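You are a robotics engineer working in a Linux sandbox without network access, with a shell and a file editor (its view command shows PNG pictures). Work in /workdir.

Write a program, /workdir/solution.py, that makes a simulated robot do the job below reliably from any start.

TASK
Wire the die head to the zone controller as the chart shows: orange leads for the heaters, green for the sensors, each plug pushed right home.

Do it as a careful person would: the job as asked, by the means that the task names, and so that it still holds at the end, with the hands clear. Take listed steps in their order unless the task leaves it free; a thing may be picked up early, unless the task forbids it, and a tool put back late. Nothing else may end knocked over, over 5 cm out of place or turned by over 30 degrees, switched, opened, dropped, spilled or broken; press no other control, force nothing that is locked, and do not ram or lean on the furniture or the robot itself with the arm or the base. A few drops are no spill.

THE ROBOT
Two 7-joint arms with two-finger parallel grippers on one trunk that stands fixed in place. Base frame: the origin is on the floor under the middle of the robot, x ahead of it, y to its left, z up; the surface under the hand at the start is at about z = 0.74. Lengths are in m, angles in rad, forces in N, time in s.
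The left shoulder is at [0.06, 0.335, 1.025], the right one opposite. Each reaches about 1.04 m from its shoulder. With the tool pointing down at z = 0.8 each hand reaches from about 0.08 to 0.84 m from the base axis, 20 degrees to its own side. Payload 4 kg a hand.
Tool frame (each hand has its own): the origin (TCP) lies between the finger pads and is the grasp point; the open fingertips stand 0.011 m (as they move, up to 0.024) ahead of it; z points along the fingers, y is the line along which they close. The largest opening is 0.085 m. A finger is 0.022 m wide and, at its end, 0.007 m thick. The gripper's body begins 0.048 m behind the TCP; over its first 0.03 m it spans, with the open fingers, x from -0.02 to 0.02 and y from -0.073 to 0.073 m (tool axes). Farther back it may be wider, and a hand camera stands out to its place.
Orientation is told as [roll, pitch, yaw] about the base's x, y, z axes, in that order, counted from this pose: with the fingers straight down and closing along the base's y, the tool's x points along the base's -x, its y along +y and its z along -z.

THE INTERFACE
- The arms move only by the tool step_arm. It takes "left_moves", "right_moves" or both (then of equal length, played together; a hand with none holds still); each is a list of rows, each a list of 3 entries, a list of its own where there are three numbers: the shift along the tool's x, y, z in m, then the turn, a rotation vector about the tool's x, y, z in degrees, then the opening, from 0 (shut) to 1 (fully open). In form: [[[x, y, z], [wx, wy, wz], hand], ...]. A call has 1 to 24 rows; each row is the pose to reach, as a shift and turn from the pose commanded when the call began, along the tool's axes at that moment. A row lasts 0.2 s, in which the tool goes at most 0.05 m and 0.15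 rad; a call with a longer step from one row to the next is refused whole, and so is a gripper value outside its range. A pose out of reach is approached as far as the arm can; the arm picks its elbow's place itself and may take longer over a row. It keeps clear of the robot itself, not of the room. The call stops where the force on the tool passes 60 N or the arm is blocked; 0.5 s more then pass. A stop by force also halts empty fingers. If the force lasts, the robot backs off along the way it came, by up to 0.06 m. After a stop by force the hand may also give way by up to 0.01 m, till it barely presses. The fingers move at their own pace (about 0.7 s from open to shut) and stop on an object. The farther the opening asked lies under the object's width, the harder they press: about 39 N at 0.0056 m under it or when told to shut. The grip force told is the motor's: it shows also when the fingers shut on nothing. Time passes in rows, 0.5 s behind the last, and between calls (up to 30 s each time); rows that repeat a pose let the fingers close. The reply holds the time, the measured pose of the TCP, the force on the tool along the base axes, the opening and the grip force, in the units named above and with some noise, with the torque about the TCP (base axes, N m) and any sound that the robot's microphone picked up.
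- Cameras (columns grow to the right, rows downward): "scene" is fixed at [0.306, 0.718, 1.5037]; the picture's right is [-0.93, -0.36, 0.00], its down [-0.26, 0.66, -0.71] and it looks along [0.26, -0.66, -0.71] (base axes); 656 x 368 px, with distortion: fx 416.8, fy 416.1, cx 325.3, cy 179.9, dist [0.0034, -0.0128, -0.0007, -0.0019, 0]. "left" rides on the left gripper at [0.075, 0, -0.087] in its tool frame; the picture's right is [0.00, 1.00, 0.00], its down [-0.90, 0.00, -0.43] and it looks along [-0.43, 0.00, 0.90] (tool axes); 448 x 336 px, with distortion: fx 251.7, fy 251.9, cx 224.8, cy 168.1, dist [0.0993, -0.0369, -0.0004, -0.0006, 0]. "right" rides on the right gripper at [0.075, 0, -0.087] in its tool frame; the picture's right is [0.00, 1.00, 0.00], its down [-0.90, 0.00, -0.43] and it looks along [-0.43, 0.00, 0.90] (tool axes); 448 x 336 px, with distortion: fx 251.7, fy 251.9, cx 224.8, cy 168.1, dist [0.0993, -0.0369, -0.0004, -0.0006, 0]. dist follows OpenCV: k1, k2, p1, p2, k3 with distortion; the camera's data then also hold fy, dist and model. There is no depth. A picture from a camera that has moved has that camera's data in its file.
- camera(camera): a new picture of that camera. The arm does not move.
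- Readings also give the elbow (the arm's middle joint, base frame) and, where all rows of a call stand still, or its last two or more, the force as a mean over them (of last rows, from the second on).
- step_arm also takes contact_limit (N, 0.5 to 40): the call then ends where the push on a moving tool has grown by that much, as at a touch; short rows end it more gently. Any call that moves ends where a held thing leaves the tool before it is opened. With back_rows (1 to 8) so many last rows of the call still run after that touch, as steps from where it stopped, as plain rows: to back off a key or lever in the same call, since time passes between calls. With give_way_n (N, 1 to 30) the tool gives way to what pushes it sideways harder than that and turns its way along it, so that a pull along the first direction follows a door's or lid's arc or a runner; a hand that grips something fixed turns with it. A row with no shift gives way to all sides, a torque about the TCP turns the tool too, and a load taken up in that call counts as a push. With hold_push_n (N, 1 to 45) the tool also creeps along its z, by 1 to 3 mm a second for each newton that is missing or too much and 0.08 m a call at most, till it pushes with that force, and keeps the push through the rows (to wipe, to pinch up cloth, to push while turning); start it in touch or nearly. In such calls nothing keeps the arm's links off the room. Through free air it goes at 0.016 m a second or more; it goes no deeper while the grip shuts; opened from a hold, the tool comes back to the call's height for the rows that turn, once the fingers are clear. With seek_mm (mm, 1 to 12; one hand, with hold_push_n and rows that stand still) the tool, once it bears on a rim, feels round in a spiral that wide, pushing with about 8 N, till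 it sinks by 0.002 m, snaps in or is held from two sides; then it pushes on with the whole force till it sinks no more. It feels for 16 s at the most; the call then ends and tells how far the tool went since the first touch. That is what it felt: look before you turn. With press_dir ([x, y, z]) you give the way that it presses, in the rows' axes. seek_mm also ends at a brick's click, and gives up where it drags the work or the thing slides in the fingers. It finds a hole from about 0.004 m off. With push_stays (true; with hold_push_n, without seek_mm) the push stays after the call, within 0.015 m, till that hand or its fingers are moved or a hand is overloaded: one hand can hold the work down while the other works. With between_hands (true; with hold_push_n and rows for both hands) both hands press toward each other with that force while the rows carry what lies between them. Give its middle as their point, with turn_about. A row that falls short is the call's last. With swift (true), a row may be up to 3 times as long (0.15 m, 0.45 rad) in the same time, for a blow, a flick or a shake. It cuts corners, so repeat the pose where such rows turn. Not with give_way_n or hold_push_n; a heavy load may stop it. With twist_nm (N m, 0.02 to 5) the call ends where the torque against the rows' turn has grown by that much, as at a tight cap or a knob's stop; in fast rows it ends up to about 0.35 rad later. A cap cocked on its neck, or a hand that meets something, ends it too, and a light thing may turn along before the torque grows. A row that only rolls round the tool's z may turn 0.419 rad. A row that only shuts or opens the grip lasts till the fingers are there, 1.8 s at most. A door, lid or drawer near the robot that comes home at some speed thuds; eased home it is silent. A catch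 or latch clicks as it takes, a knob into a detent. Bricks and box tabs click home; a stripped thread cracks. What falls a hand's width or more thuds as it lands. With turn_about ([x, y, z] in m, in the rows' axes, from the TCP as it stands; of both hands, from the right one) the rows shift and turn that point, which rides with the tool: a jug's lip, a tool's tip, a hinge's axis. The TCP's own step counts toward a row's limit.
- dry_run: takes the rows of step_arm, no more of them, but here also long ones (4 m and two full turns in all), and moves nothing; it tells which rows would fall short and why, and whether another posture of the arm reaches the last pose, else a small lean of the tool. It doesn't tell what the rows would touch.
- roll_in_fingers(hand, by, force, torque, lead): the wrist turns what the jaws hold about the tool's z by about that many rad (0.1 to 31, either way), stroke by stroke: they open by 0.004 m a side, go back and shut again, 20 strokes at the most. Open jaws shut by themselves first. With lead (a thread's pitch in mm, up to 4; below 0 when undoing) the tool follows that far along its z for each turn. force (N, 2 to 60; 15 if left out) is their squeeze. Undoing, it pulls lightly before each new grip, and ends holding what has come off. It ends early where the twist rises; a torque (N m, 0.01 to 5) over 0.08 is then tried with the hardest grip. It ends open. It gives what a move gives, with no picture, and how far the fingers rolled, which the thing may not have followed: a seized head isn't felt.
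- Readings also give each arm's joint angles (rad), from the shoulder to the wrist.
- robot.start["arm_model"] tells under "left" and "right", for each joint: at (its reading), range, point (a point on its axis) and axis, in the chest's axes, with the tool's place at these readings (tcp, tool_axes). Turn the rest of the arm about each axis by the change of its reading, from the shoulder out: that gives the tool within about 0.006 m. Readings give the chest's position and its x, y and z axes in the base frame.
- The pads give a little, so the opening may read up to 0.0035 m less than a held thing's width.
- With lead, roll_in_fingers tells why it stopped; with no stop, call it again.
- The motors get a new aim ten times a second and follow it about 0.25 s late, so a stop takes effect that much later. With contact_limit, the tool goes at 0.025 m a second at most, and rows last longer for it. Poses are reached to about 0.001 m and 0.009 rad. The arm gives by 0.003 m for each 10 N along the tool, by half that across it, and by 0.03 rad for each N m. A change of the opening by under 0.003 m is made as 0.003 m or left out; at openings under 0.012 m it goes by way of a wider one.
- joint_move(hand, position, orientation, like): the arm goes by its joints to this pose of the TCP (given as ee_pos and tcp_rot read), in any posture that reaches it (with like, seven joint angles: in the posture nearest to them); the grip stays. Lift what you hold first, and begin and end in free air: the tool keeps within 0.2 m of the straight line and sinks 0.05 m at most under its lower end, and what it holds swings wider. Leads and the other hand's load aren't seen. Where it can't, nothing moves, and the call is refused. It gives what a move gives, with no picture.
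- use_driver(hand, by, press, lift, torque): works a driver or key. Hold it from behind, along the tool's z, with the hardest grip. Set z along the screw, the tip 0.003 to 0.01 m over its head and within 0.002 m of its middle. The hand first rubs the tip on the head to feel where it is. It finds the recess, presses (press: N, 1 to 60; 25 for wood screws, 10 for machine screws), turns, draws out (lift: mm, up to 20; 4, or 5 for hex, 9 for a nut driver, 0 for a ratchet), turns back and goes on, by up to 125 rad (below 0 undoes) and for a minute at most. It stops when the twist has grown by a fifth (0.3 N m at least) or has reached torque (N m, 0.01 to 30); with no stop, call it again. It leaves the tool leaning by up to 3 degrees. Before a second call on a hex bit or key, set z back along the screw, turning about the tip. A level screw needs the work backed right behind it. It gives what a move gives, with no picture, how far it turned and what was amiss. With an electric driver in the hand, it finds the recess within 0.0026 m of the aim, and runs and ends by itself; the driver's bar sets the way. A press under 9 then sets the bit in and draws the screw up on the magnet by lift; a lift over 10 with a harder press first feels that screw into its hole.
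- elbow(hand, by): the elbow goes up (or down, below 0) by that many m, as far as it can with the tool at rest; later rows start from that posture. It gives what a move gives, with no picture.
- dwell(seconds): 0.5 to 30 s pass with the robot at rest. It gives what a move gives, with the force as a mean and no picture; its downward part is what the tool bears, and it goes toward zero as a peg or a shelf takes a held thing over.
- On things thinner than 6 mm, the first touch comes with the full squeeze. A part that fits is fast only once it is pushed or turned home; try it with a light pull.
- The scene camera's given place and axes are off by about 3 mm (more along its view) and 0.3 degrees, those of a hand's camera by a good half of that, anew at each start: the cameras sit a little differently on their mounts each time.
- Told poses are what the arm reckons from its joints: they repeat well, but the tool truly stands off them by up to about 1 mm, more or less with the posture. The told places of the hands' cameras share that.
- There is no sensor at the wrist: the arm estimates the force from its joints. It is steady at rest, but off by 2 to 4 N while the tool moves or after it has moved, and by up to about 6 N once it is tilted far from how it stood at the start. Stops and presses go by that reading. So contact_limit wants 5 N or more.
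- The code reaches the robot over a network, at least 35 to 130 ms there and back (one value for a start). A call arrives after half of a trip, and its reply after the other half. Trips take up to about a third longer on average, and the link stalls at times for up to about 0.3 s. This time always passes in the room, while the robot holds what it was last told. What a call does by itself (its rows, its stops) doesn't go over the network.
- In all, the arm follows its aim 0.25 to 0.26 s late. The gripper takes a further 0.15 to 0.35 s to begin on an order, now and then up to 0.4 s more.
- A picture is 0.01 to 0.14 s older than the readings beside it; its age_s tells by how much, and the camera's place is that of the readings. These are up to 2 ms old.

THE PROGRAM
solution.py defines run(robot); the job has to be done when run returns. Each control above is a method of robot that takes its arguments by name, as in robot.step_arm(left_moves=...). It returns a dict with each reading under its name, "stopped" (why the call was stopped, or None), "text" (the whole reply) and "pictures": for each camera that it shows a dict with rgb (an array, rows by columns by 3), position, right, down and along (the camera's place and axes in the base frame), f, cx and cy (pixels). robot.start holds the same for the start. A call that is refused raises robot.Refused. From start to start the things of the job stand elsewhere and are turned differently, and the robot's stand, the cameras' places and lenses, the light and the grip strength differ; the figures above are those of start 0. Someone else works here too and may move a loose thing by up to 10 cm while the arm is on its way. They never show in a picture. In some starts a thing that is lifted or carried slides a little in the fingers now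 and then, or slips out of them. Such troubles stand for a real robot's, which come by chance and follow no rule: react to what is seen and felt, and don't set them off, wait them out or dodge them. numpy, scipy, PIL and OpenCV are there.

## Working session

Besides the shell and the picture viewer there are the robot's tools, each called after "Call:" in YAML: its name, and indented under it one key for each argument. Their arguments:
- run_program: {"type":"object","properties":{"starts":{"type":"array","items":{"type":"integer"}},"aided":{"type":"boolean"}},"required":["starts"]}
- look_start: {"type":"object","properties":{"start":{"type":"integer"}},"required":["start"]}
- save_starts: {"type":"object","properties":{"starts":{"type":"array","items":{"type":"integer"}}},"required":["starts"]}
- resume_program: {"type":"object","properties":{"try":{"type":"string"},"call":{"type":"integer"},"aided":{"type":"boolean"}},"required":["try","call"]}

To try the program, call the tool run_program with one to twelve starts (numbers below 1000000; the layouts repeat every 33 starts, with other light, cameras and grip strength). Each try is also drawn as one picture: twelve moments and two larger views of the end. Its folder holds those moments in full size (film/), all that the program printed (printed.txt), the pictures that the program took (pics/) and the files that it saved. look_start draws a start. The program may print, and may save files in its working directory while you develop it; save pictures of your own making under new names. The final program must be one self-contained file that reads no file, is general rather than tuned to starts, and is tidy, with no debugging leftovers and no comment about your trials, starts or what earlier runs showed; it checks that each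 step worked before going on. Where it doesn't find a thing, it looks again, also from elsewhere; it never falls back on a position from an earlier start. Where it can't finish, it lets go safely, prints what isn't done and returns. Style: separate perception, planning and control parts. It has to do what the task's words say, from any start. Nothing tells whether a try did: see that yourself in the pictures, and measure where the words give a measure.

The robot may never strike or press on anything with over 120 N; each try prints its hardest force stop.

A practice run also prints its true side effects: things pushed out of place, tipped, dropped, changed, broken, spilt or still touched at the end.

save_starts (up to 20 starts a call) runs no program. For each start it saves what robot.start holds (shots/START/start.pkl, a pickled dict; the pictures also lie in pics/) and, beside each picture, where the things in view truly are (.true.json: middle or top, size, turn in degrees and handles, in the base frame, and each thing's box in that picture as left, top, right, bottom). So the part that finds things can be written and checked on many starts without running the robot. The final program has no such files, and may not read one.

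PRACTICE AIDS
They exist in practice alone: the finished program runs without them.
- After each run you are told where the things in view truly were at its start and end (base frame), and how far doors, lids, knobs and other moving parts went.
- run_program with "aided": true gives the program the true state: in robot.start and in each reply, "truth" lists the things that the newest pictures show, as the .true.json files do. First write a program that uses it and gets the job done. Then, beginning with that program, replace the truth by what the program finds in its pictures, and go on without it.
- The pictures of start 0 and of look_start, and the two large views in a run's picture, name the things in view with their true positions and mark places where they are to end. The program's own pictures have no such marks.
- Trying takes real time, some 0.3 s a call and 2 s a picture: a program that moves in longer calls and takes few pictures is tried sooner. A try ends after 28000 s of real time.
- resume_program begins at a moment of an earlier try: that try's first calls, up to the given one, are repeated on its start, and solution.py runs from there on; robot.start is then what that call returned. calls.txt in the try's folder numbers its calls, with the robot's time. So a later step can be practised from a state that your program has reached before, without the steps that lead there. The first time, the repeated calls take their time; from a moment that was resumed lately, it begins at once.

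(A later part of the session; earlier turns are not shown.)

```bash
cd /workdir && ls dev dev/src runs | head -100 && wc -l dev/src/*.py && cat dev/src/00_head.py dev/src/01_dbg.py dev/src/10_view.py
```

```text
dev:
base0.py
build.py
cam0.py
kin0.py
lib.py
sheet.py
src

dev/src:
00_head.py
01_dbg.py
10_view.py
20_panels.py
25_chart.py
30_plugs.py
40_cords.py
50_bench.py
60_plan.py
70_arms.py
75_handle.py
80_job.py

runs:
002_start0
003_start0
004_start0
005_start0
005_start1
005_start10
005_start13
005_start14
005_start18
005_start4
005_start6
006_start0
007_start0
007_start1
007_start10
007_start13
008_start13
008_start14
008_start18
008_start19
008_start2
008_start3
008_start4
008_start5
008_start6
008_start7
008_start8
008_start9
009_start14
009_start19
009_start2
009_start4
  174 dev/src/00_head.py
   41 dev/src/01_dbg.py
   75 dev/src/10_view.py
  122 dev/src/20_panels.py
   68 dev/src/25_chart.py
  155 dev/src/30_plugs.py
   52 dev/src/40_cords.py
  135 dev/src/50_bench.py
  254 dev/src/60_plan.py
  106 dev/src/70_arms.py
  191 dev/src/75_handle.py
  138 dev/src/80_job.py
 1511 total
"""Wires the die head to the zone controller as the chart shows.

Perception finds the socket panels, reads the chart and the labels, and finds the plugs and their cords.
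Planning picks the next plug, its socket and a hand with room to grasp it.
Control carries the plug over, pushes it home and checks that it is fast.
Lengths are in m, angles in rad and forces in N; places are in the base frame unless noted.
"""
import functools
import itertools
from dataclasses import dataclass, field

import cv2
import numpy as np
from scipy import ndimage
from scipy.optimize import least_squares, linear_sum_assignment, minimize
from scipy.spatial import cKDTree
from scipy.spatial.transform import Rotation

# ----------------------------------------------------------------------------------------------------------------------
# Dimensions of the parts, and geometry
# ----------------------------------------------------------------------------------------------------------------------

HANDS = ("left", "right")
SIDE = {"left": 1.0, "right": -1.0}
SHOULDER = {hand: np.array([0.06, SIDE[hand] * 0.335, 1.025]) for hand in HANDS}
UP = np.array([0.0, 0.0, 1.0])
TOOL_DOWN = np.diag([-1.0, 1.0, -1.0])

ROUGH_TABLE_Z = 0.74
SOCKET_HEIGHT = 0.0503
SOCKET_PITCH = 0.046
SOCKET_COUNT = 6
BOX_SIZE = np.array([0.125, 0.30, 0.12])
CORD_WIDTH = 0.004
CORD_LENGTH = 0.53
FULL_OPENING = 0.085


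@dataclass(frozen=True, eq=False)
class Kind:
    """A kind of lead. Its plug's frame lies in the middle of the body, with x toward the pins."""
    name: str
    warmth_sign: float
    is_round: bool
    half_width: float
    half_height: float
    pins: tuple
    pin_radius: float
    half_length: float = 0.0138
    pin_length: float = 0.0122
    tail_length: float = 0.0243

    @property
    def other(self):
        return SENSOR if self is HEATER else HEATER


HEATER = Kind("heater", 1.0, True, 0.009, 0.009, (0.0,), 0.0043)
SENSOR = Kind("sensor", -1.0, False, 0.0125, 0.007, (-0.0055, 0.0055), 0.002)
KINDS = (HEATER, SENSOR)


def heading(yaw):
    return np.array([np.cos(yaw), np.sin(yaw), 0.0])


def wrapped(angle):
    return (angle + np.pi) % (2 * np.pi) - np.pi


def turned(yaw=0.0, pitch=0.0, roll=0.0):
    """Axes rolled about x, then pitched (x rising), then turned about the vertical."""
    return Rotation.from_euler("xyz", [roll, -pitch, yaw]).as_matrix()


def tool_axes(yaw=0.0, lean=0.0):
    """Tool axes with the fingers down, leaning toward the heading `yaw`."""
    return turned(yaw, lean) @ TOOL_DOWN


@dataclass
class Pose:
    position: np.ndarray
    axes: np.ndarray

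    def to_base(self, points):
        return np.asarray(points) @ self.axes.T + self.position

    def to_local(self, points):
        return (np.asarray(points) - self.position) @ self.axes

    def shifted(self, shift):
        return Pose(self.position + shift, self.axes)

    def backed(self, distance):
        """A tool's pose, drawn back along its fingers."""
        return self.shifted(-distance * self.axes[:, 2])

    def times(self, other):
        return Pose(self.to_base(other.position), self.axes @ other.axes)

    def inverse(self):
        return Pose(-self.position @ self.axes, self.axes.T)

    def toward(self, other, share):
        turn = Rotation.from_matrix(self.axes.T @ other.axes).as_rotvec()
        return Pose(self.position + share * (other.position - self.position),
                    self.axes @ Rotation.from_rotvec(share * turn).as_matrix())

    def distance(self, other):
        return float(np.linalg.norm(self.position - other.position))

    def angle(self, other):
        return float(Rotation.from_matrix(self.axes.T @ other.axes).magnitude())

    @property
    def yaw(self):
        return float(np.arctan2(self.axes[1, 0], self.axes[0, 0]))


def camera_at(place, lean):
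    """The tool pose that puts the hand's camera at this place."""
    axes = tool_axes(lean=lean)
    return Pose(np.array(place) - axes @ (0.075, 0.0, -0.087), axes)


def fingertip_depth(opening):
    """How far the fingertips stand ahead of the TCP; they swing on links 0.057 long."""
    return np.sqrt(0.057 ** 2 - (opening / 2 - 0.0058) ** 2) - 0.0326


def gripper_blocks(opening):
    """The gripper as blocks in the tool frame: three for a finger, then the body with the camera.

    Each block runs between two rectangles (z, x from, x to, y from, y to) and has its mirror image at -y.
    """
    tip, inner = fingertip_depth(opening), opening / 2
    finger = [(tip, -0.011, 0.011, inner, inner + 0.008), (tip - 0.036, -0.0115, 0.0115, inner, inner + 0.014),
              (tip - 0.046, -0.0175, 0.0175, inner - 0.002, inner + 0.032),
              (-0.062, -0.02, 0.02, 0.45 * inner, 0.065 + 0.2 * inner), (-0.1, -0.02, 0.02, 0.0, 0.06)]
    return np.array([*zip(finger, finger[1:]),
                     ((-0.048, -0.018, 0.018, 0.0, 0.02), (-0.1, -0.02, 0.02, 0.0, 0.04)),
                     ((-0.1, -0.04, 0.04, 0.0, 0.042), (-0.25, -0.04, 0.04, 0.0, 0.042)),
                     ((-0.082, -0.056, -0.03, 0.0, 0.02), (-0.12, -0.056, -0.03, 0.0, 0.02)),
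                     ((-0.084, 0.065, 0.098, 0.0, 0.017), (-0.12, 0.04, 0.098, 0.0, 0.017)),
                     ((-0.135, 0.04, 0.082, 0.0, 0.05), (-0.172, 0.04, 0.082, 0.0, 0.05))])


def gripper_gap(tool, opening, points):
    """About how near the points come to the gripper and to the space between its fingers; below 0 if inside."""
    local = tool.to_local(points)
    x, y, z = local[np.all(np.abs(local - (0.0, 0.0, -0.1)) < (0.13, 0.11, 0.17), axis=1)].T
    gap = 0.03
    for front, back in gripper_blocks(opening):
        share = np.clip((z - front[0]) / (back[0] - front[0]), 0.0, 1.0)
        _, x_from, x_to, _, y_to = front[:, None] + share * (back - front)[:, None]
        beyond = np.max([z - front[0], back[0] - z, x_from - x, x - x_to, np.abs(y) - y_to], axis=0)
        gap = beyond.min(initial=gap)
    return gap


@functools.cache
def plug_body(kind):
    """The corners of a plug's body, in the plug's frame."""
    angles = np.linspace(0, 2 * np.pi, 12, endpoint=False)
    rim = np.c_[np.cos(angles), np.sin(angles)] if kind.is_round else list(itertools.product((-1, 1), repeat=2))
    corners = np.array([(x, y, z) for x in (-1, 1) for y, z in rim])
    return corners * (kind.half_length, kind.half_width, kind.half_height)


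class Trouble(Exception):
    """Something that the job needs can't be found or done."""


import pickle, time, os, traceback
np.set_printoptions(precision=4, suppress=True, linewidth=220)
DBG = {"file": None, "log": [], "t": 0.0, "n": 0, "truth": [], "notes": []}
def debug(*a):
    if DBG["file"] == "off": return
    print("[%.0f #%d]" % (DBG["t"], DBG["n"]), *[round(float(x), 4) if isinstance(x, (float, np.floating)) else x for x in a], file=DBG["file"], flush=True)
def note(tag, data):
    DBG["notes"].append((DBG["n"], tag, pickle.dumps(plain(data))))
def plain(x):
    if isinstance(x, Pose): return ("pose", x.position, x.axes)
    if isinstance(x, Kind): return x.name
    if isinstance(x, (list, tuple)): return [plain(y) for y in x]
    if isinstance(x, dict): return {k: plain(y) for k, y in x.items()}
    return x
class Spy:
    def __init__(s, robot):
        s.robot, s.start, s.Refused = robot, robot.start, robot.Refused
        DBG["file"] = open("dbg.txt", "w")
    def __getattr__(s, name):
        def call(**kw):
            r = getattr(s.robot, name)(**kw)
            DBG["n"] += 1
            DBG["t"] = r.get("t", DBG["t"])
            if name == "camera": DBG["truth"] = r.get("truth", [])
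            e = {k: v for k, v in r.items() if k not in ("pictures", "truth")}
            if name == "camera": e["truth"] = r.get("truth", []); e["pictures"] = {c: {k: v for k, v in p.items() if k != "rgb"} for c, p in r["pictures"].items()}
            DBG["log"].append((DBG["n"], name, kw, e))
            if r.get("stopped") or r.get("heard"): debug("  ~", name, r.get("stopped"), r.get("heard"))
            return r
        return call
def dump():
    pickle.dump({"log": DBG["log"], "notes": DBG["notes"]}, open("log.pkl", "wb"))
def truth_of(kind, place):
    T = [t for t in DBG["truth"] if t["name"].endswith(kind.name + " plug")]
    return min(T, key=lambda t: np.linalg.norm(np.array(t["centre"]) - place)) if T else None
def versus(kind, pose):
    t = truth_of(kind, pose.position)
    if t is None: return ""
    return "truth-est %s yaw %.0f tilt %s" % (np.round(pose.to_local(t["centre"]) * 1000, 1), np.degrees(wrapped(np.radians(t["yaw"] + 90) - pose.yaw)), t.get("tilt"))


# ----------------------------------------------------------------------------------------------------------------------
# Perception: pictures
# ----------------------------------------------------------------------------------------------------------------------

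class View:
    """A hand camera's picture. `warmth` is about 1 on orange, -1 on green and 0 on grey."""

    def __init__(self, picture, hand, tool, opening, mount_error):
        self.hand, self.tool = hand, tool
        self.rgb = np.asarray(picture["rgb"], np.float32)
        u, _, v = np.linalg.svd(np.array([picture["right"], picture["down"], picture["along"]], float).T)
        self.told = Pose(np.array(picture["position"], float), u @ v)
        self.focal = np.array([picture["f"], picture.get("fy", picture["f"])])
        self.centre = np.array([picture["cx"], picture["cy"]])
        self.distortion = np.array(picture.get("dist", np.zeros(5)), float)
        self.correct(mount_error)
        self.grey = self.rgb.mean(axis=2)
        smooth = cv2.GaussianBlur(self.rgb, (0, 0), 0.6) + 6.0
        ratio = np.log(smooth[..., 0] / smooth[..., 1])
        self.warmth = (ratio - np.median(ratio[self.grey > np.median(self.grey)])) / 0.6
        self.tinged = {kind: cv2.dilate(colour_share(self.warmth, kind), np.ones((3, 3))) for kind in KINDS}
        self.clear = np.ones(self.grey.shape, np.float32)
        for block, side in itertools.product(gripper_blocks(opening)[:3], (-1, 1)):
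            self.cover(tool.to_base([(x, side * y, z) for z, *span in block for x in span[:2] for y in span[2:]]))

    def cover(self, corners):
        """Marks what lies behind this convex body as hidden."""
        outline = cv2.convexHull(np.round(self.project(corners) * 8).astype(np.int32))
        cv2.fillConvexPoly(self.clear, outline, 0.0, shift=3)

    def correct(self, mount_error):
        self.pose = self.told.times(Pose(mount_error[:3], Rotation.from_rotvec(mount_error[3:]).as_matrix()))

    def project(self, points):
        local = self.pose.to_local(points)
        depth = np.maximum(local[..., 2], 1e-4)
        x, y = np.clip(local[..., 0] / depth, -1.4, 1.4), np.clip(local[..., 1] / depth, -1.2, 1.2)
        k1, k2, p1, p2, k3 = self.distortion
        r2 = x * x + y * y
        gain = 1 + r2 * (k1 + r2 * (k2 + r2 * k3))
        bent = np.stack([x * gain + 2 * p1 * x * y + p2 * (r2 + 2 * x * x),
                         y * gain + p1 * (r2 + 2 * y * y) + 2 * p2 * x * y], axis=-1)
        return bent * self.focal + self.centre

    def rays(self, pixels):
        normal = (np.reshape(pixels, (-1, 1, 2)) - self.centre) / self.focal
        plain = cv2.undistortPoints(normal, np.eye(3), self.distortion).reshape(-1, 2)
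        return np.c_[plain, np.ones(len(plain))] @ self.pose.axes.T

    def sees(self, points):
        return self.sample(self.clear, points) > 0.99

    def sample(self, channel, points):
        return sample_at(channel, self.project(points))


def sample_at(channel, pixels):
    return ndimage.map_coordinates(channel, pixels.reshape(-1, 2).T[::-1], order=1).reshape(pixels.shape[:-1])


def plane_grid(origin, across, down, columns, rows):
    """Points origin + column * across + row * down, as an image of places."""
    return origin + np.asarray(columns)[None, :, None] * across + np.asarray(rows)[:, None, None] * down


def colour_share(warmth, kind):
    """How surely a pixel has the colour of this kind of lead, from 0 to 1."""
    return np.clip((kind.warmth_sign * warmth - 0.15) / 0.4, 0.0, 1.0)


def peak_offset(before, at, after):
    bend = before - 2 * at + after
    return 0.5 * (before - after) / bend if bend < 0 else 0.0
```

```bash
cd /workdir && cat dev/src/50_bench.py dev/src/60_plan.py
```

```text
# ----------------------------------------------------------------------------------------------------------------------
# Perception: what is known of the bench
# ----------------------------------------------------------------------------------------------------------------------

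@dataclass(eq=False)
class Socket:
    """`partner` is the socket that the chart joins it to."""
    kind: Kind
    pose: Pose
    name: str
    partner: "Socket" = None
    plug: "Plug" = None
    has_snapped: bool = False
    extra_pushes: int = 0

    def plug_pose(self, way_out=0.0):
        """Where its plug is, when that much short of being home."""
        return self.pose.shifted((0.0015 - self.kind.half_length - way_out) * self.pose.axes[:, 0])

    def way_out(self, pose):
        return -self.plug_pose().to_local(pose.position)[0]


@dataclass(eq=False)
class Plug:
    """`partner` is the plug at the other end of its lead, and `cord` the line that its cord is seen to follow."""
    kind: Kind
    pose: Pose
    partner: "Plug" = None
    socket: Socket = None
    cord: np.ndarray = None
    is_seen: bool = True
    failed_grips: list = field(default_factory=list)
    times_shifted: int = 0

    def surface(self):
        kind = self.kind
        body = np.array(list(itertools.product(np.linspace(-1, 1, 5), (-1, 0, 1), (-1, 1))))
        ends = [[-kind.tail_length, 0.0, 0.003], [kind.half_length + kind.pin_length, 0.0, 0.0]]
        return self.pose.to_base(np.r_[body * (kind.half_length, kind.half_width, kind.half_height), ends])


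class Bench:
    """The sockets, the plugs and the cords. `middle` lies between the panels, level with the sockets."""

    def __init__(self, panels, chart):
        self.panels = panels
        self.middle = panels[0].pose.toward(panels[1].pose, 0.5)
        self.table_z = self.middle.position[2] - SOCKET_HEIGHT
        self.box_points = np.concatenate([panel.surface() for panel in panels])
        self.sockets = [Socket(socket_kind(index), panel.socket(index),
                               f"{socket_kind(index).name} socket {index // 2 + 1} of the {name}")
                        for panel, name in zip(panels, ("controller", "die head")) for index in range(SOCKET_COUNT)]
        for (zone, part), offset in itertools.product(chart, (0, 1)):
            first, second = self.sockets[2 * zone + offset], self.sockets[SOCKET_COUNT + 2 * part + offset]
            first.partner, second.partner = second, first
        self.plugs = []
        self.cords = dict.fromkeys(KINDS, np.zeros((0, 3)))

    def loose_plugs(self, kind=None):
        return [plug for plug in self.plugs if not plug.socket and kind in (None, plug.kind)]

    def across(self, pose):
        """How far something lies to the left of the middle."""
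        return self.middle.to_local(pose.position)[1]

    def hide_fixtures(self, view):
        for panel in self.panels:
            view.cover(panel.corners())
        for plug in self.plugs:
            if plug.socket:
                view.cover(plug.pose.to_base(1.3 * plug_body(plug.kind)))

    def check_sockets(self, views):
        """Takes a plug for loose again where the views show its socket empty."""
        for socket in self.sockets:
            if socket.plug:
                back = socket.plug_pose().to_base([[-0.01, y, socket.kind.half_height] for y in (-0.005, 0.0, 0.005)])
                shares = [colour_share(view.sample(view.warmth, back), socket.kind).max()
                          for view in views if view.sees(back).all()]
                if shares and np.median(shares) < 0.3:
                    debug("EMPTY", socket.name, shares)  #DBG
                    socket.plug.socket, socket.plug, socket.has_snapped = None, None, False

    def track_plugs(self, views):
        """Matches the plugs that lie in these views to the known ones. Tells whether all of them are found."""
        sightings = find_lying_plugs(views, self.table_z, self.loose_plugs(),
                                     lambda kind, place: -0.45 < self.middle.to_local(place)[0] < 0.2)
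        for kind in KINDS:
            loose, seen = self.loose_plugs(kind), [sighting for sighting in sightings if sighting.kind is kind]
            costs = np.full((len(loose), len(seen) + len(loose)), 1.25)
            for (row, plug), (column, sighting) in itertools.product(enumerate(loose), enumerate(seen)):
                costs[row, column] = np.sqrt(plug.pose.distance(sighting.pose)) + 2.5 * sighting.misfit
            rows, columns = linear_sum_assignment(costs)
            for row, column in zip(rows, columns):
                loose[row].is_seen = column < len(seen)
                if loose[row].is_seen:
                    if loose[row].pose.distance(seen[column].pose) > 0.01 or seen[column].misfit > 0.25: debug("moved", self.plugs.index(loose[row]), self.middle.to_local(loose[row].pose.position)[:2], self.middle.to_local(seen[column].pose.position)[:2], round(np.degrees(seen[column].pose.yaw)), seen[column].misfit, "EDGE" * int(is_on_edge(seen[column].pose)))  #DBG
                    loose[row].pose = seen[column].pose
            new = [sighting for column, sighting in enumerate(seen) if column not in columns and sighting.misfit < 0.3]
            missing = SOCKET_COUNT - sum(plug.kind is kind for plug in self.plugs)
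            self.plugs += [Plug(kind, sighting.pose) for sighting in sorted(new, key=lambda new: new.misfit)[:missing]]
        return len(self.plugs) == len(self.sockets) and all(plug.is_seen for plug in self.loose_plugs())

    def track_cords(self, views):
        for view, plug in itertools.product(views, self.loose_plugs()):
            view.cover(plug.pose.to_base(1.25 * plug_body(plug.kind)))
        self.cords = find_cords(views, self.middle.shifted(-SOCKET_HEIGHT * UP))
        for plug in self.loose_plugs():
            plug.cord = trace_cord(self.cords[plug.kind], plug.kind, plug.pose)

    def pair_plugs(self):
        """Finds out which plugs share a lead."""
        for kind in KINDS:
            all_known = sum(plug.kind is kind for plug in self.plugs) == SOCKET_COUNT
            single = [plug for plug in self.loose_plugs(kind) if not plug.partner]
            doubts = {pair: pairing_doubt(*pair) for pair in itertools.permutations(single, 2)}
            pairings = [list(zip(order[::2], order[1::2])) for order in itertools.permutations(single)]
            for first, second in min(pairings, key=lambda pairs: sum(doubts[pair] for pair in pairs)):
                debug("pair", self.plugs.index(first), self.plugs.index(second), round(self.across(first.pose), 3), round(self.across(second.pose), 3), doubts[first, second], len(first.cord), len(second.cord))  #DBG
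                if all_known or doubts[first, second] < 1.2:
                    first.partner, second.partner = second, first


def seated_way_out(view, socket):
    """How far a plug stands out of its socket in a view from above; None where no plug is seen there."""
    view.cover(socket_plate(socket.pose))
    patch = PlugPatch(view, socket.kind, socket.plug_pose().position)
    guess = min(np.arange(-0.002, 0.014, 0.002), key=lambda out: patch.outline_misfit(socket.plug_pose(out)))
    pose = patch.fit(lambda change: socket.plug_pose(guess + change[0]), np.array([0.003])).pose
    debug("inspect", socket.name, (socket.way_out(pose) * 1000).round(1), patch.outline_misfit(pose), patch.outline_misses(pose)[1], socket.has_snapped)  #DBG
    is_seen = patch.outline_misfit(pose) < 0.35 and patch.outline_misses(pose)[1] > 0.3
    return socket.way_out(pose) if is_seen else None


# ----------------------------------------------------------------------------------------------------------------------
# Planning
# ----------------------------------------------------------------------------------------------------------------------

LEANS = np.radians([12.0, 22.0, 33.0])
SPARE_OPENING = 0.014
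EASY_SPAN = 0.8 * CORD_LENGTH
SHIFT_COST = 1.5
# Where the fingers may come down, ahead of and beside the place where they are to shut.
ENTRIES = ([(ahead, 0.0) for ahead in (0.0, -0.015, 0.02, -0.03, 0.035, -0.045, -0.06, -0.08, -0.1)]
           + list(itertools.product((0.0, -0.03, -0.06), (-0.025, 0.025, -0.045, 0.045))))


@dataclass(eq=False)
class Grip:
    """A way to take hold of a plug or its cord.

    The tool comes down at `entry` from its pose, slides in under any cords that hang there, and shuts on `width`.
    """
    tool: Pose
    entry: np.ndarray
    width: float
    risk: float

    @property
    def is_on_cord(self):
        return self.width == CORD_WIDTH

    def way_in(self):
        entry = self.tool.shifted(self.entry)
        return [entry.backed(0.09), entry.backed(0.02), entry, self.tool.shifted(self.entry[2] * UP), self.tool]

    def way_out(self):
        entry = self.tool.shifted(self.entry * (1, 1, 0) + 0.005 * UP)
        return [self.tool.shifted(0.005 * UP), entry, entry.backed(0.04)]


@dataclass(eq=False)
class Move:
    """A hand takes a plug into `socket` or, with none, to a better place on the table. The tool lets go at `end`."""
    plug: Plug
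    hand: str
    grip: Grip
    end: Pose
    socket: Socket
    cost: float


def pinch_pose(place, yaw, lean, width, floor):
    """The tool pose that has this place between the pads, with the fingertips just clear of the floor."""
    axes = tool_axes(yaw, lean)
    ahead = fingertip_depth(width) - (place[2] - floor - 0.0012 - 0.011 * np.sin(lean)) / np.cos(lean)
    return Pose(place - ahead * axes[:, 2], axes)


def body_pinch(kind, pose, lean, yaw=0.0):
    """The tool pose that holds a plug just behind its middle, so that the fingers stay clear of the panel."""
    width, height = (kind.half_height, kind.half_width) if is_on_edge(pose) else (kind.half_width, kind.half_height)
    return pinch_pose(pose.to_base([-0.004, 0.0, 0.0]), pose.yaw + yaw, lean, 2 * width, pose.position[2] - height)


def strain(hand, *tools):
    """The cost of reaching these tool poses: small in the middle of the arm's range and very large beyond it."""
    cost = 0.0
    for tool in tools:
        stretch = np.linalg.norm(tool.backed(0.31).position - SHOULDER[hand])
        lean = np.arccos(-tool.axes[2, 2])
        yaw = abs(wrapped(tool.yaw + np.pi))
        cost += (0.3 * stretch + 2 * max(0.0, stretch - 0.66) + 200 * max(0.0, stretch - 0.725)
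                 + lean * (0.3 + 20 * max(0.0, 0.49 - stretch)) + 0.1 * yaw + 10 * max(0.0, yaw - 2.2))
    return cost


def carried(tool, pose, goal):
    """Where the tool is once it has carried what it holds from `pose` to `goal`."""
    return goal.times(pose.inverse()).times(tool)


class Surroundings:
    """What a hand has to mind near one plug: the boxes, the other plugs and the other cords."""

    def __init__(self, bench, plug):
        self.table_z = bench.table_z
        self.solids = np.concatenate([bench.box_points] + [other.surface() for other in bench.plugs if other.socket])
        self.plugs = np.concatenate([np.zeros((0, 3))]
                                    + [other.surface() for other in bench.loose_plugs() if other is not plug])
        alike = bench.cords[plug.kind]
        is_own = cKDTree(plug.cord[:20]).query(alike)[0] < 0.009
        self.cords = np.concatenate([alike[~is_own], bench.cords[plug.kind.other]])

    def risk(self, tool, opening, cords):
        """0 where the hand has room, 1 where it meets a cord, more where it meets a plug or a box."""
        return (np.clip((0.006 - gripper_gap(tool, opening, cords)) / 0.006, 0.0, 1.0)
                + 2 * np.clip((0.003 - gripper_gap(tool, opening, self.plugs)) / 0.004, 0.0, 1.0)
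                + 100 * (gripper_gap(tool, opening, self.solids) < 0.004))

    def best_grip(self, tool, width, height):
        """The least risky way in to this tool pose, round a thing of this width and height."""
        opening, grips = width + SPARE_OPENING, []
        for ahead, beside in ENTRIES:
            risk = 4 * np.hypot(ahead, beside) + 0.1 * (beside != 0)
            if grips and risk > min(grip.risk for grip in grips):
                continue
            entry = turned(tool.yaw + np.pi) @ (ahead, beside, height + 0.003 if beside else 0.005)
            low = self.cords[self.cords[:, 2] < self.table_z + entry[2] + 0.002]
            risk += self.risk(tool.shifted(entry), opening, self.cords) + self.risk(tool, opening, low)
            if risk < 100 and (ahead or beside):
                risk += self.risk(tool.shifted(entry * (0.5, 0.5, 1.0)), opening, low[:0])
            grips.append(Grip(tool, entry, width, risk))
            if gripper_gap(tool, opening, self.solids) < 0.004:
                break
        return min(grips, key=lambda grip: grip.risk)


def body_grips(plug, surroundings, yaw=0.0):
    sizes = 2 * plug.kind.half_width, 2 * plug.kind.half_height
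    width, height = sizes[::-1] if is_on_edge(plug.pose) else sizes
    return [surroundings.best_grip(body_pinch(plug.kind, plug.pose, lean, yaw), width, height) for lean in LEANS]


def cord_grips(plug, surroundings):
    """Grips on the cord behind a plug, each with the pose that the plug would have at the end of a straight cord."""
    grips = []
    for index in range(2, min(len(plug.cord) - 2, 19), 4):
        place, way = plug.cord[index], plug.cord[index - 2] - plug.cord[index + 2]
        yaw = np.arctan2(way[1], way[0])
        length = plug.kind.tail_length + np.linalg.norm(np.diff(plug.cord[:index + 1], axis=0), axis=1).sum()
        floor = max(surroundings.table_z - 0.001, place[2] - 0.012)
        for turn, lean in itertools.product((0.0, np.pi), (0.05, LEANS[1])):
            grip = surroundings.best_grip(pinch_pose(place, yaw + turn, lean, CORD_WIDTH, floor), CORD_WIDTH, 0.004)
            grip.risk += 0.4 + 3 * length
            grips.append((grip, Pose(np.r_[(place + length * heading(yaw))[:2], floor + 0.001], turned(yaw))))
    return grips


def ferry_strain(kind, pose, socket):
    """The least strain with which one hand takes a plug from this pose to the socket."""
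    flat = Pose(pose.position, turned(pose.yaw))
    tools = [body_pinch(kind, flat, lean) for lean in LEANS]
    return min(strain(hand, tool, carried(tool, flat, socket.plug_pose())) for hand in HANDS for tool in tools)


def lead_openings(bench, left, right, socket):
    """The two ways to begin a lead that is to join this socket of the controller to its partner, with their costs.

    The first plug should neither cross its partner, which twists the cord, nor drag it along.
    """
    openings = []
    for plug, other, goal, outward in ((left, right, socket, 1.0), (right, left, socket.partner, -1.0)):
        crossing = np.clip(1.0 - outward * (bench.across(goal.pose) - bench.across(other.pose)) / 0.05, 0.0, 1.0)
        drag = max(0.0, goal.plug_pose().distance(other.pose) - EASY_SPAN)
        openings.append((plug, goal, 1.2 * crossing + 6 * drag))
    return openings


def next_connections(bench):
    """The plugs that may go in next, each with its socket and a cost.

    A begun lead is finished first. The others follow from the middle outward, since finished cords hang there.
    """
    paired = [plug for plug in bench.loose_plugs() if plug.partner]
    connections = [(plug, plug.partner.socket.partner, -1.0) for plug in paired if plug.partner.socket]
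    for kind in KINDS:
        leads = [(plug, plug.partner) for plug in paired if plug.kind is kind and not plug.partner.socket
                 and bench.across(plug.pose) > bench.across(plug.partner.pose)]
        free = [socket for socket in bench.sockets[:SOCKET_COUNT]
                if socket.kind is kind and not socket.plug and not socket.partner.plug]
        costs = np.zeros((len(leads), len(free)))
        for (row, lead), (column, socket) in itertools.product(enumerate(leads), enumerate(free)):
            openings = lead_openings(bench, *lead, socket)
            costs[row, column] = min(cost for _, _, cost in openings) + sum(
                min(ferry_strain(kind, plug.pose, goal), 2.5) + 2 * plug.pose.distance(goal.pose) ** 2
                for plug, goal, _ in openings)
        for row, column in zip(*linear_sum_assignment(costs)):
            off_middle = abs(np.mean([bench.across(plug.pose) for plug in leads[row]]))
            connections += [(plug, goal, cost + 3 * off_middle)
                            for plug, goal, cost in lead_openings(bench, *leads[row], free[column])]
    return connections


def resting_places(bench, plug, socket, surroundings):
    """Poses on the table from which a plug is easily taken on to its socket, with their costs; the best first."""
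    places = []
    for x, y in itertools.product(np.arange(-0.22, -0.07, 0.035), np.arange(-0.45, 0.46, 0.03)):
        pose = lying_pose(plug.kind, bench.middle.to_base([x, y, 0.0]), bench.middle.yaw, bench.table_z)
        cost = 2 * pose.distance(plug.pose) + ferry_strain(plug.kind, pose, socket)
        cost += 6 * max(0.0, pose.distance(plug.partner.pose) - EASY_SPAN)
        cost += 0.6 * ((y - bench.across(plug.partner.pose))
                       * (bench.across(socket.pose) - bench.across(socket.partner.pose)) < 0)
        tool = body_pinch(plug.kind, pose, LEANS[0])
        places.append((pose, cost + surroundings.risk(tool, 2 * plug.kind.half_width + 0.03, surroundings.cords)))
    return sorted(places, key=lambda place: place[1])


def shifting_moves(bench, plug, socket, surroundings):
    """Moves that bring an awkwardly lying plug to a better place, held by its body or by its cord."""
    upright = Pose(plug.pose.position, turned(plug.pose.yaw))
    grips = cord_grips(plug, surroundings)
    if not is_on_edge(plug.pose):
        grips += [(grip, upright) for yaw in (0.0, np.pi) for grip in body_grips(plug, surroundings, yaw)]
    places = [place for place in resting_places(bench, plug, socket, surroundings)
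              if place[0].distance(plug.pose) > 0.05][:25]
    moves = []
    for (grip, pose), hand in itertools.product(grips, HANDS):
        ends = []
        for (place, cost), yaw in itertools.product(places if grip.risk < 100 else [], (0.0, -1.2, 1.2)):
            end = carried(grip.tool, pose, Pose(np.r_[place.position[:2], pose.position[2]], turned(yaw) @ place.axes))
            off_table = bench.middle.to_local(end.position)[0] < -0.32
            ends.append((cost + 0.3 * abs(yaw) + strain(hand, grip.tool, end) + 100 * off_table, end))
        if ends:
            cost, end = min(ends, key=lambda entry: entry[0])
            moves.append(Move(plug, hand, grip, end, None, cost + grip.risk + 0.5 * plug.times_shifted))
    return moves


def plan_moves(bench):
    """The sensible next moves, the most promising first."""
    moves = []
    for plug, socket, order_cost in next_connections(bench):
        surroundings = Surroundings(bench, plug)
        grips = [] if is_on_edge(plug.pose) else body_grips(plug, surroundings)
        options = []
        for grip, hand in itertools.product(grips, HANDS):
            end = carried(grip.tool, plug.pose, socket.plug_pose())
            options.append(Move(plug, hand, grip, end, socket, grip.risk + strain(hand, grip.tool, end)))
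        if plug.failed_grips or min((move.cost for move in options), default=np.inf) > SHIFT_COST:
            options += shifting_moves(bench, plug, socket, surroundings)
        for move in options:
            repeats = sum(np.linalg.norm(failed.entry - move.grip.entry) < 0.01
                          and failed.tool.distance(move.grip.tool) < 0.02 for failed in plug.failed_grips)
            move.cost += order_cost + 0.6 * repeats + 0.2 * len(plug.failed_grips) + 3 * (not plug.is_seen)
        moves += options
    return sorted((move for move in moves if move.cost < 20), key=lambda move: move.cost)


def easiest_push(socket):
    """The hand and the lean with which a plug in this socket is most easily gripped."""
    return min(itertools.product(HANDS, LEANS),
               key=lambda way: strain(way[0], body_pinch(socket.kind, socket.plug_pose(), way[1])))


def carrying_stops(bench, start, end):
    """Tool poses that lift a plug, keep it in front of the boxes and bring it above the place where it is to go."""
    too_far = max(0.0, bench.middle.to_local(start.position)[0] + 0.06)
    lifted = start.shifted((bench.table_z + 0.115 - start.position[2]) * UP - too_far * bench.middle.axes[:, 0])
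    return [lifted, end.shifted(0.08 * UP)]


def survey_stations(bench, stations):
    """For each camera place (x, y, z, lean) on the left, the tool poses of the two hands, mirrored about the middle."""
    return [{hand: [bench.middle.times(camera_at([x, SIDE[hand] * y, z], np.radians(lean)))] for hand in HANDS}
            for x, y, z, lean in stations]
```

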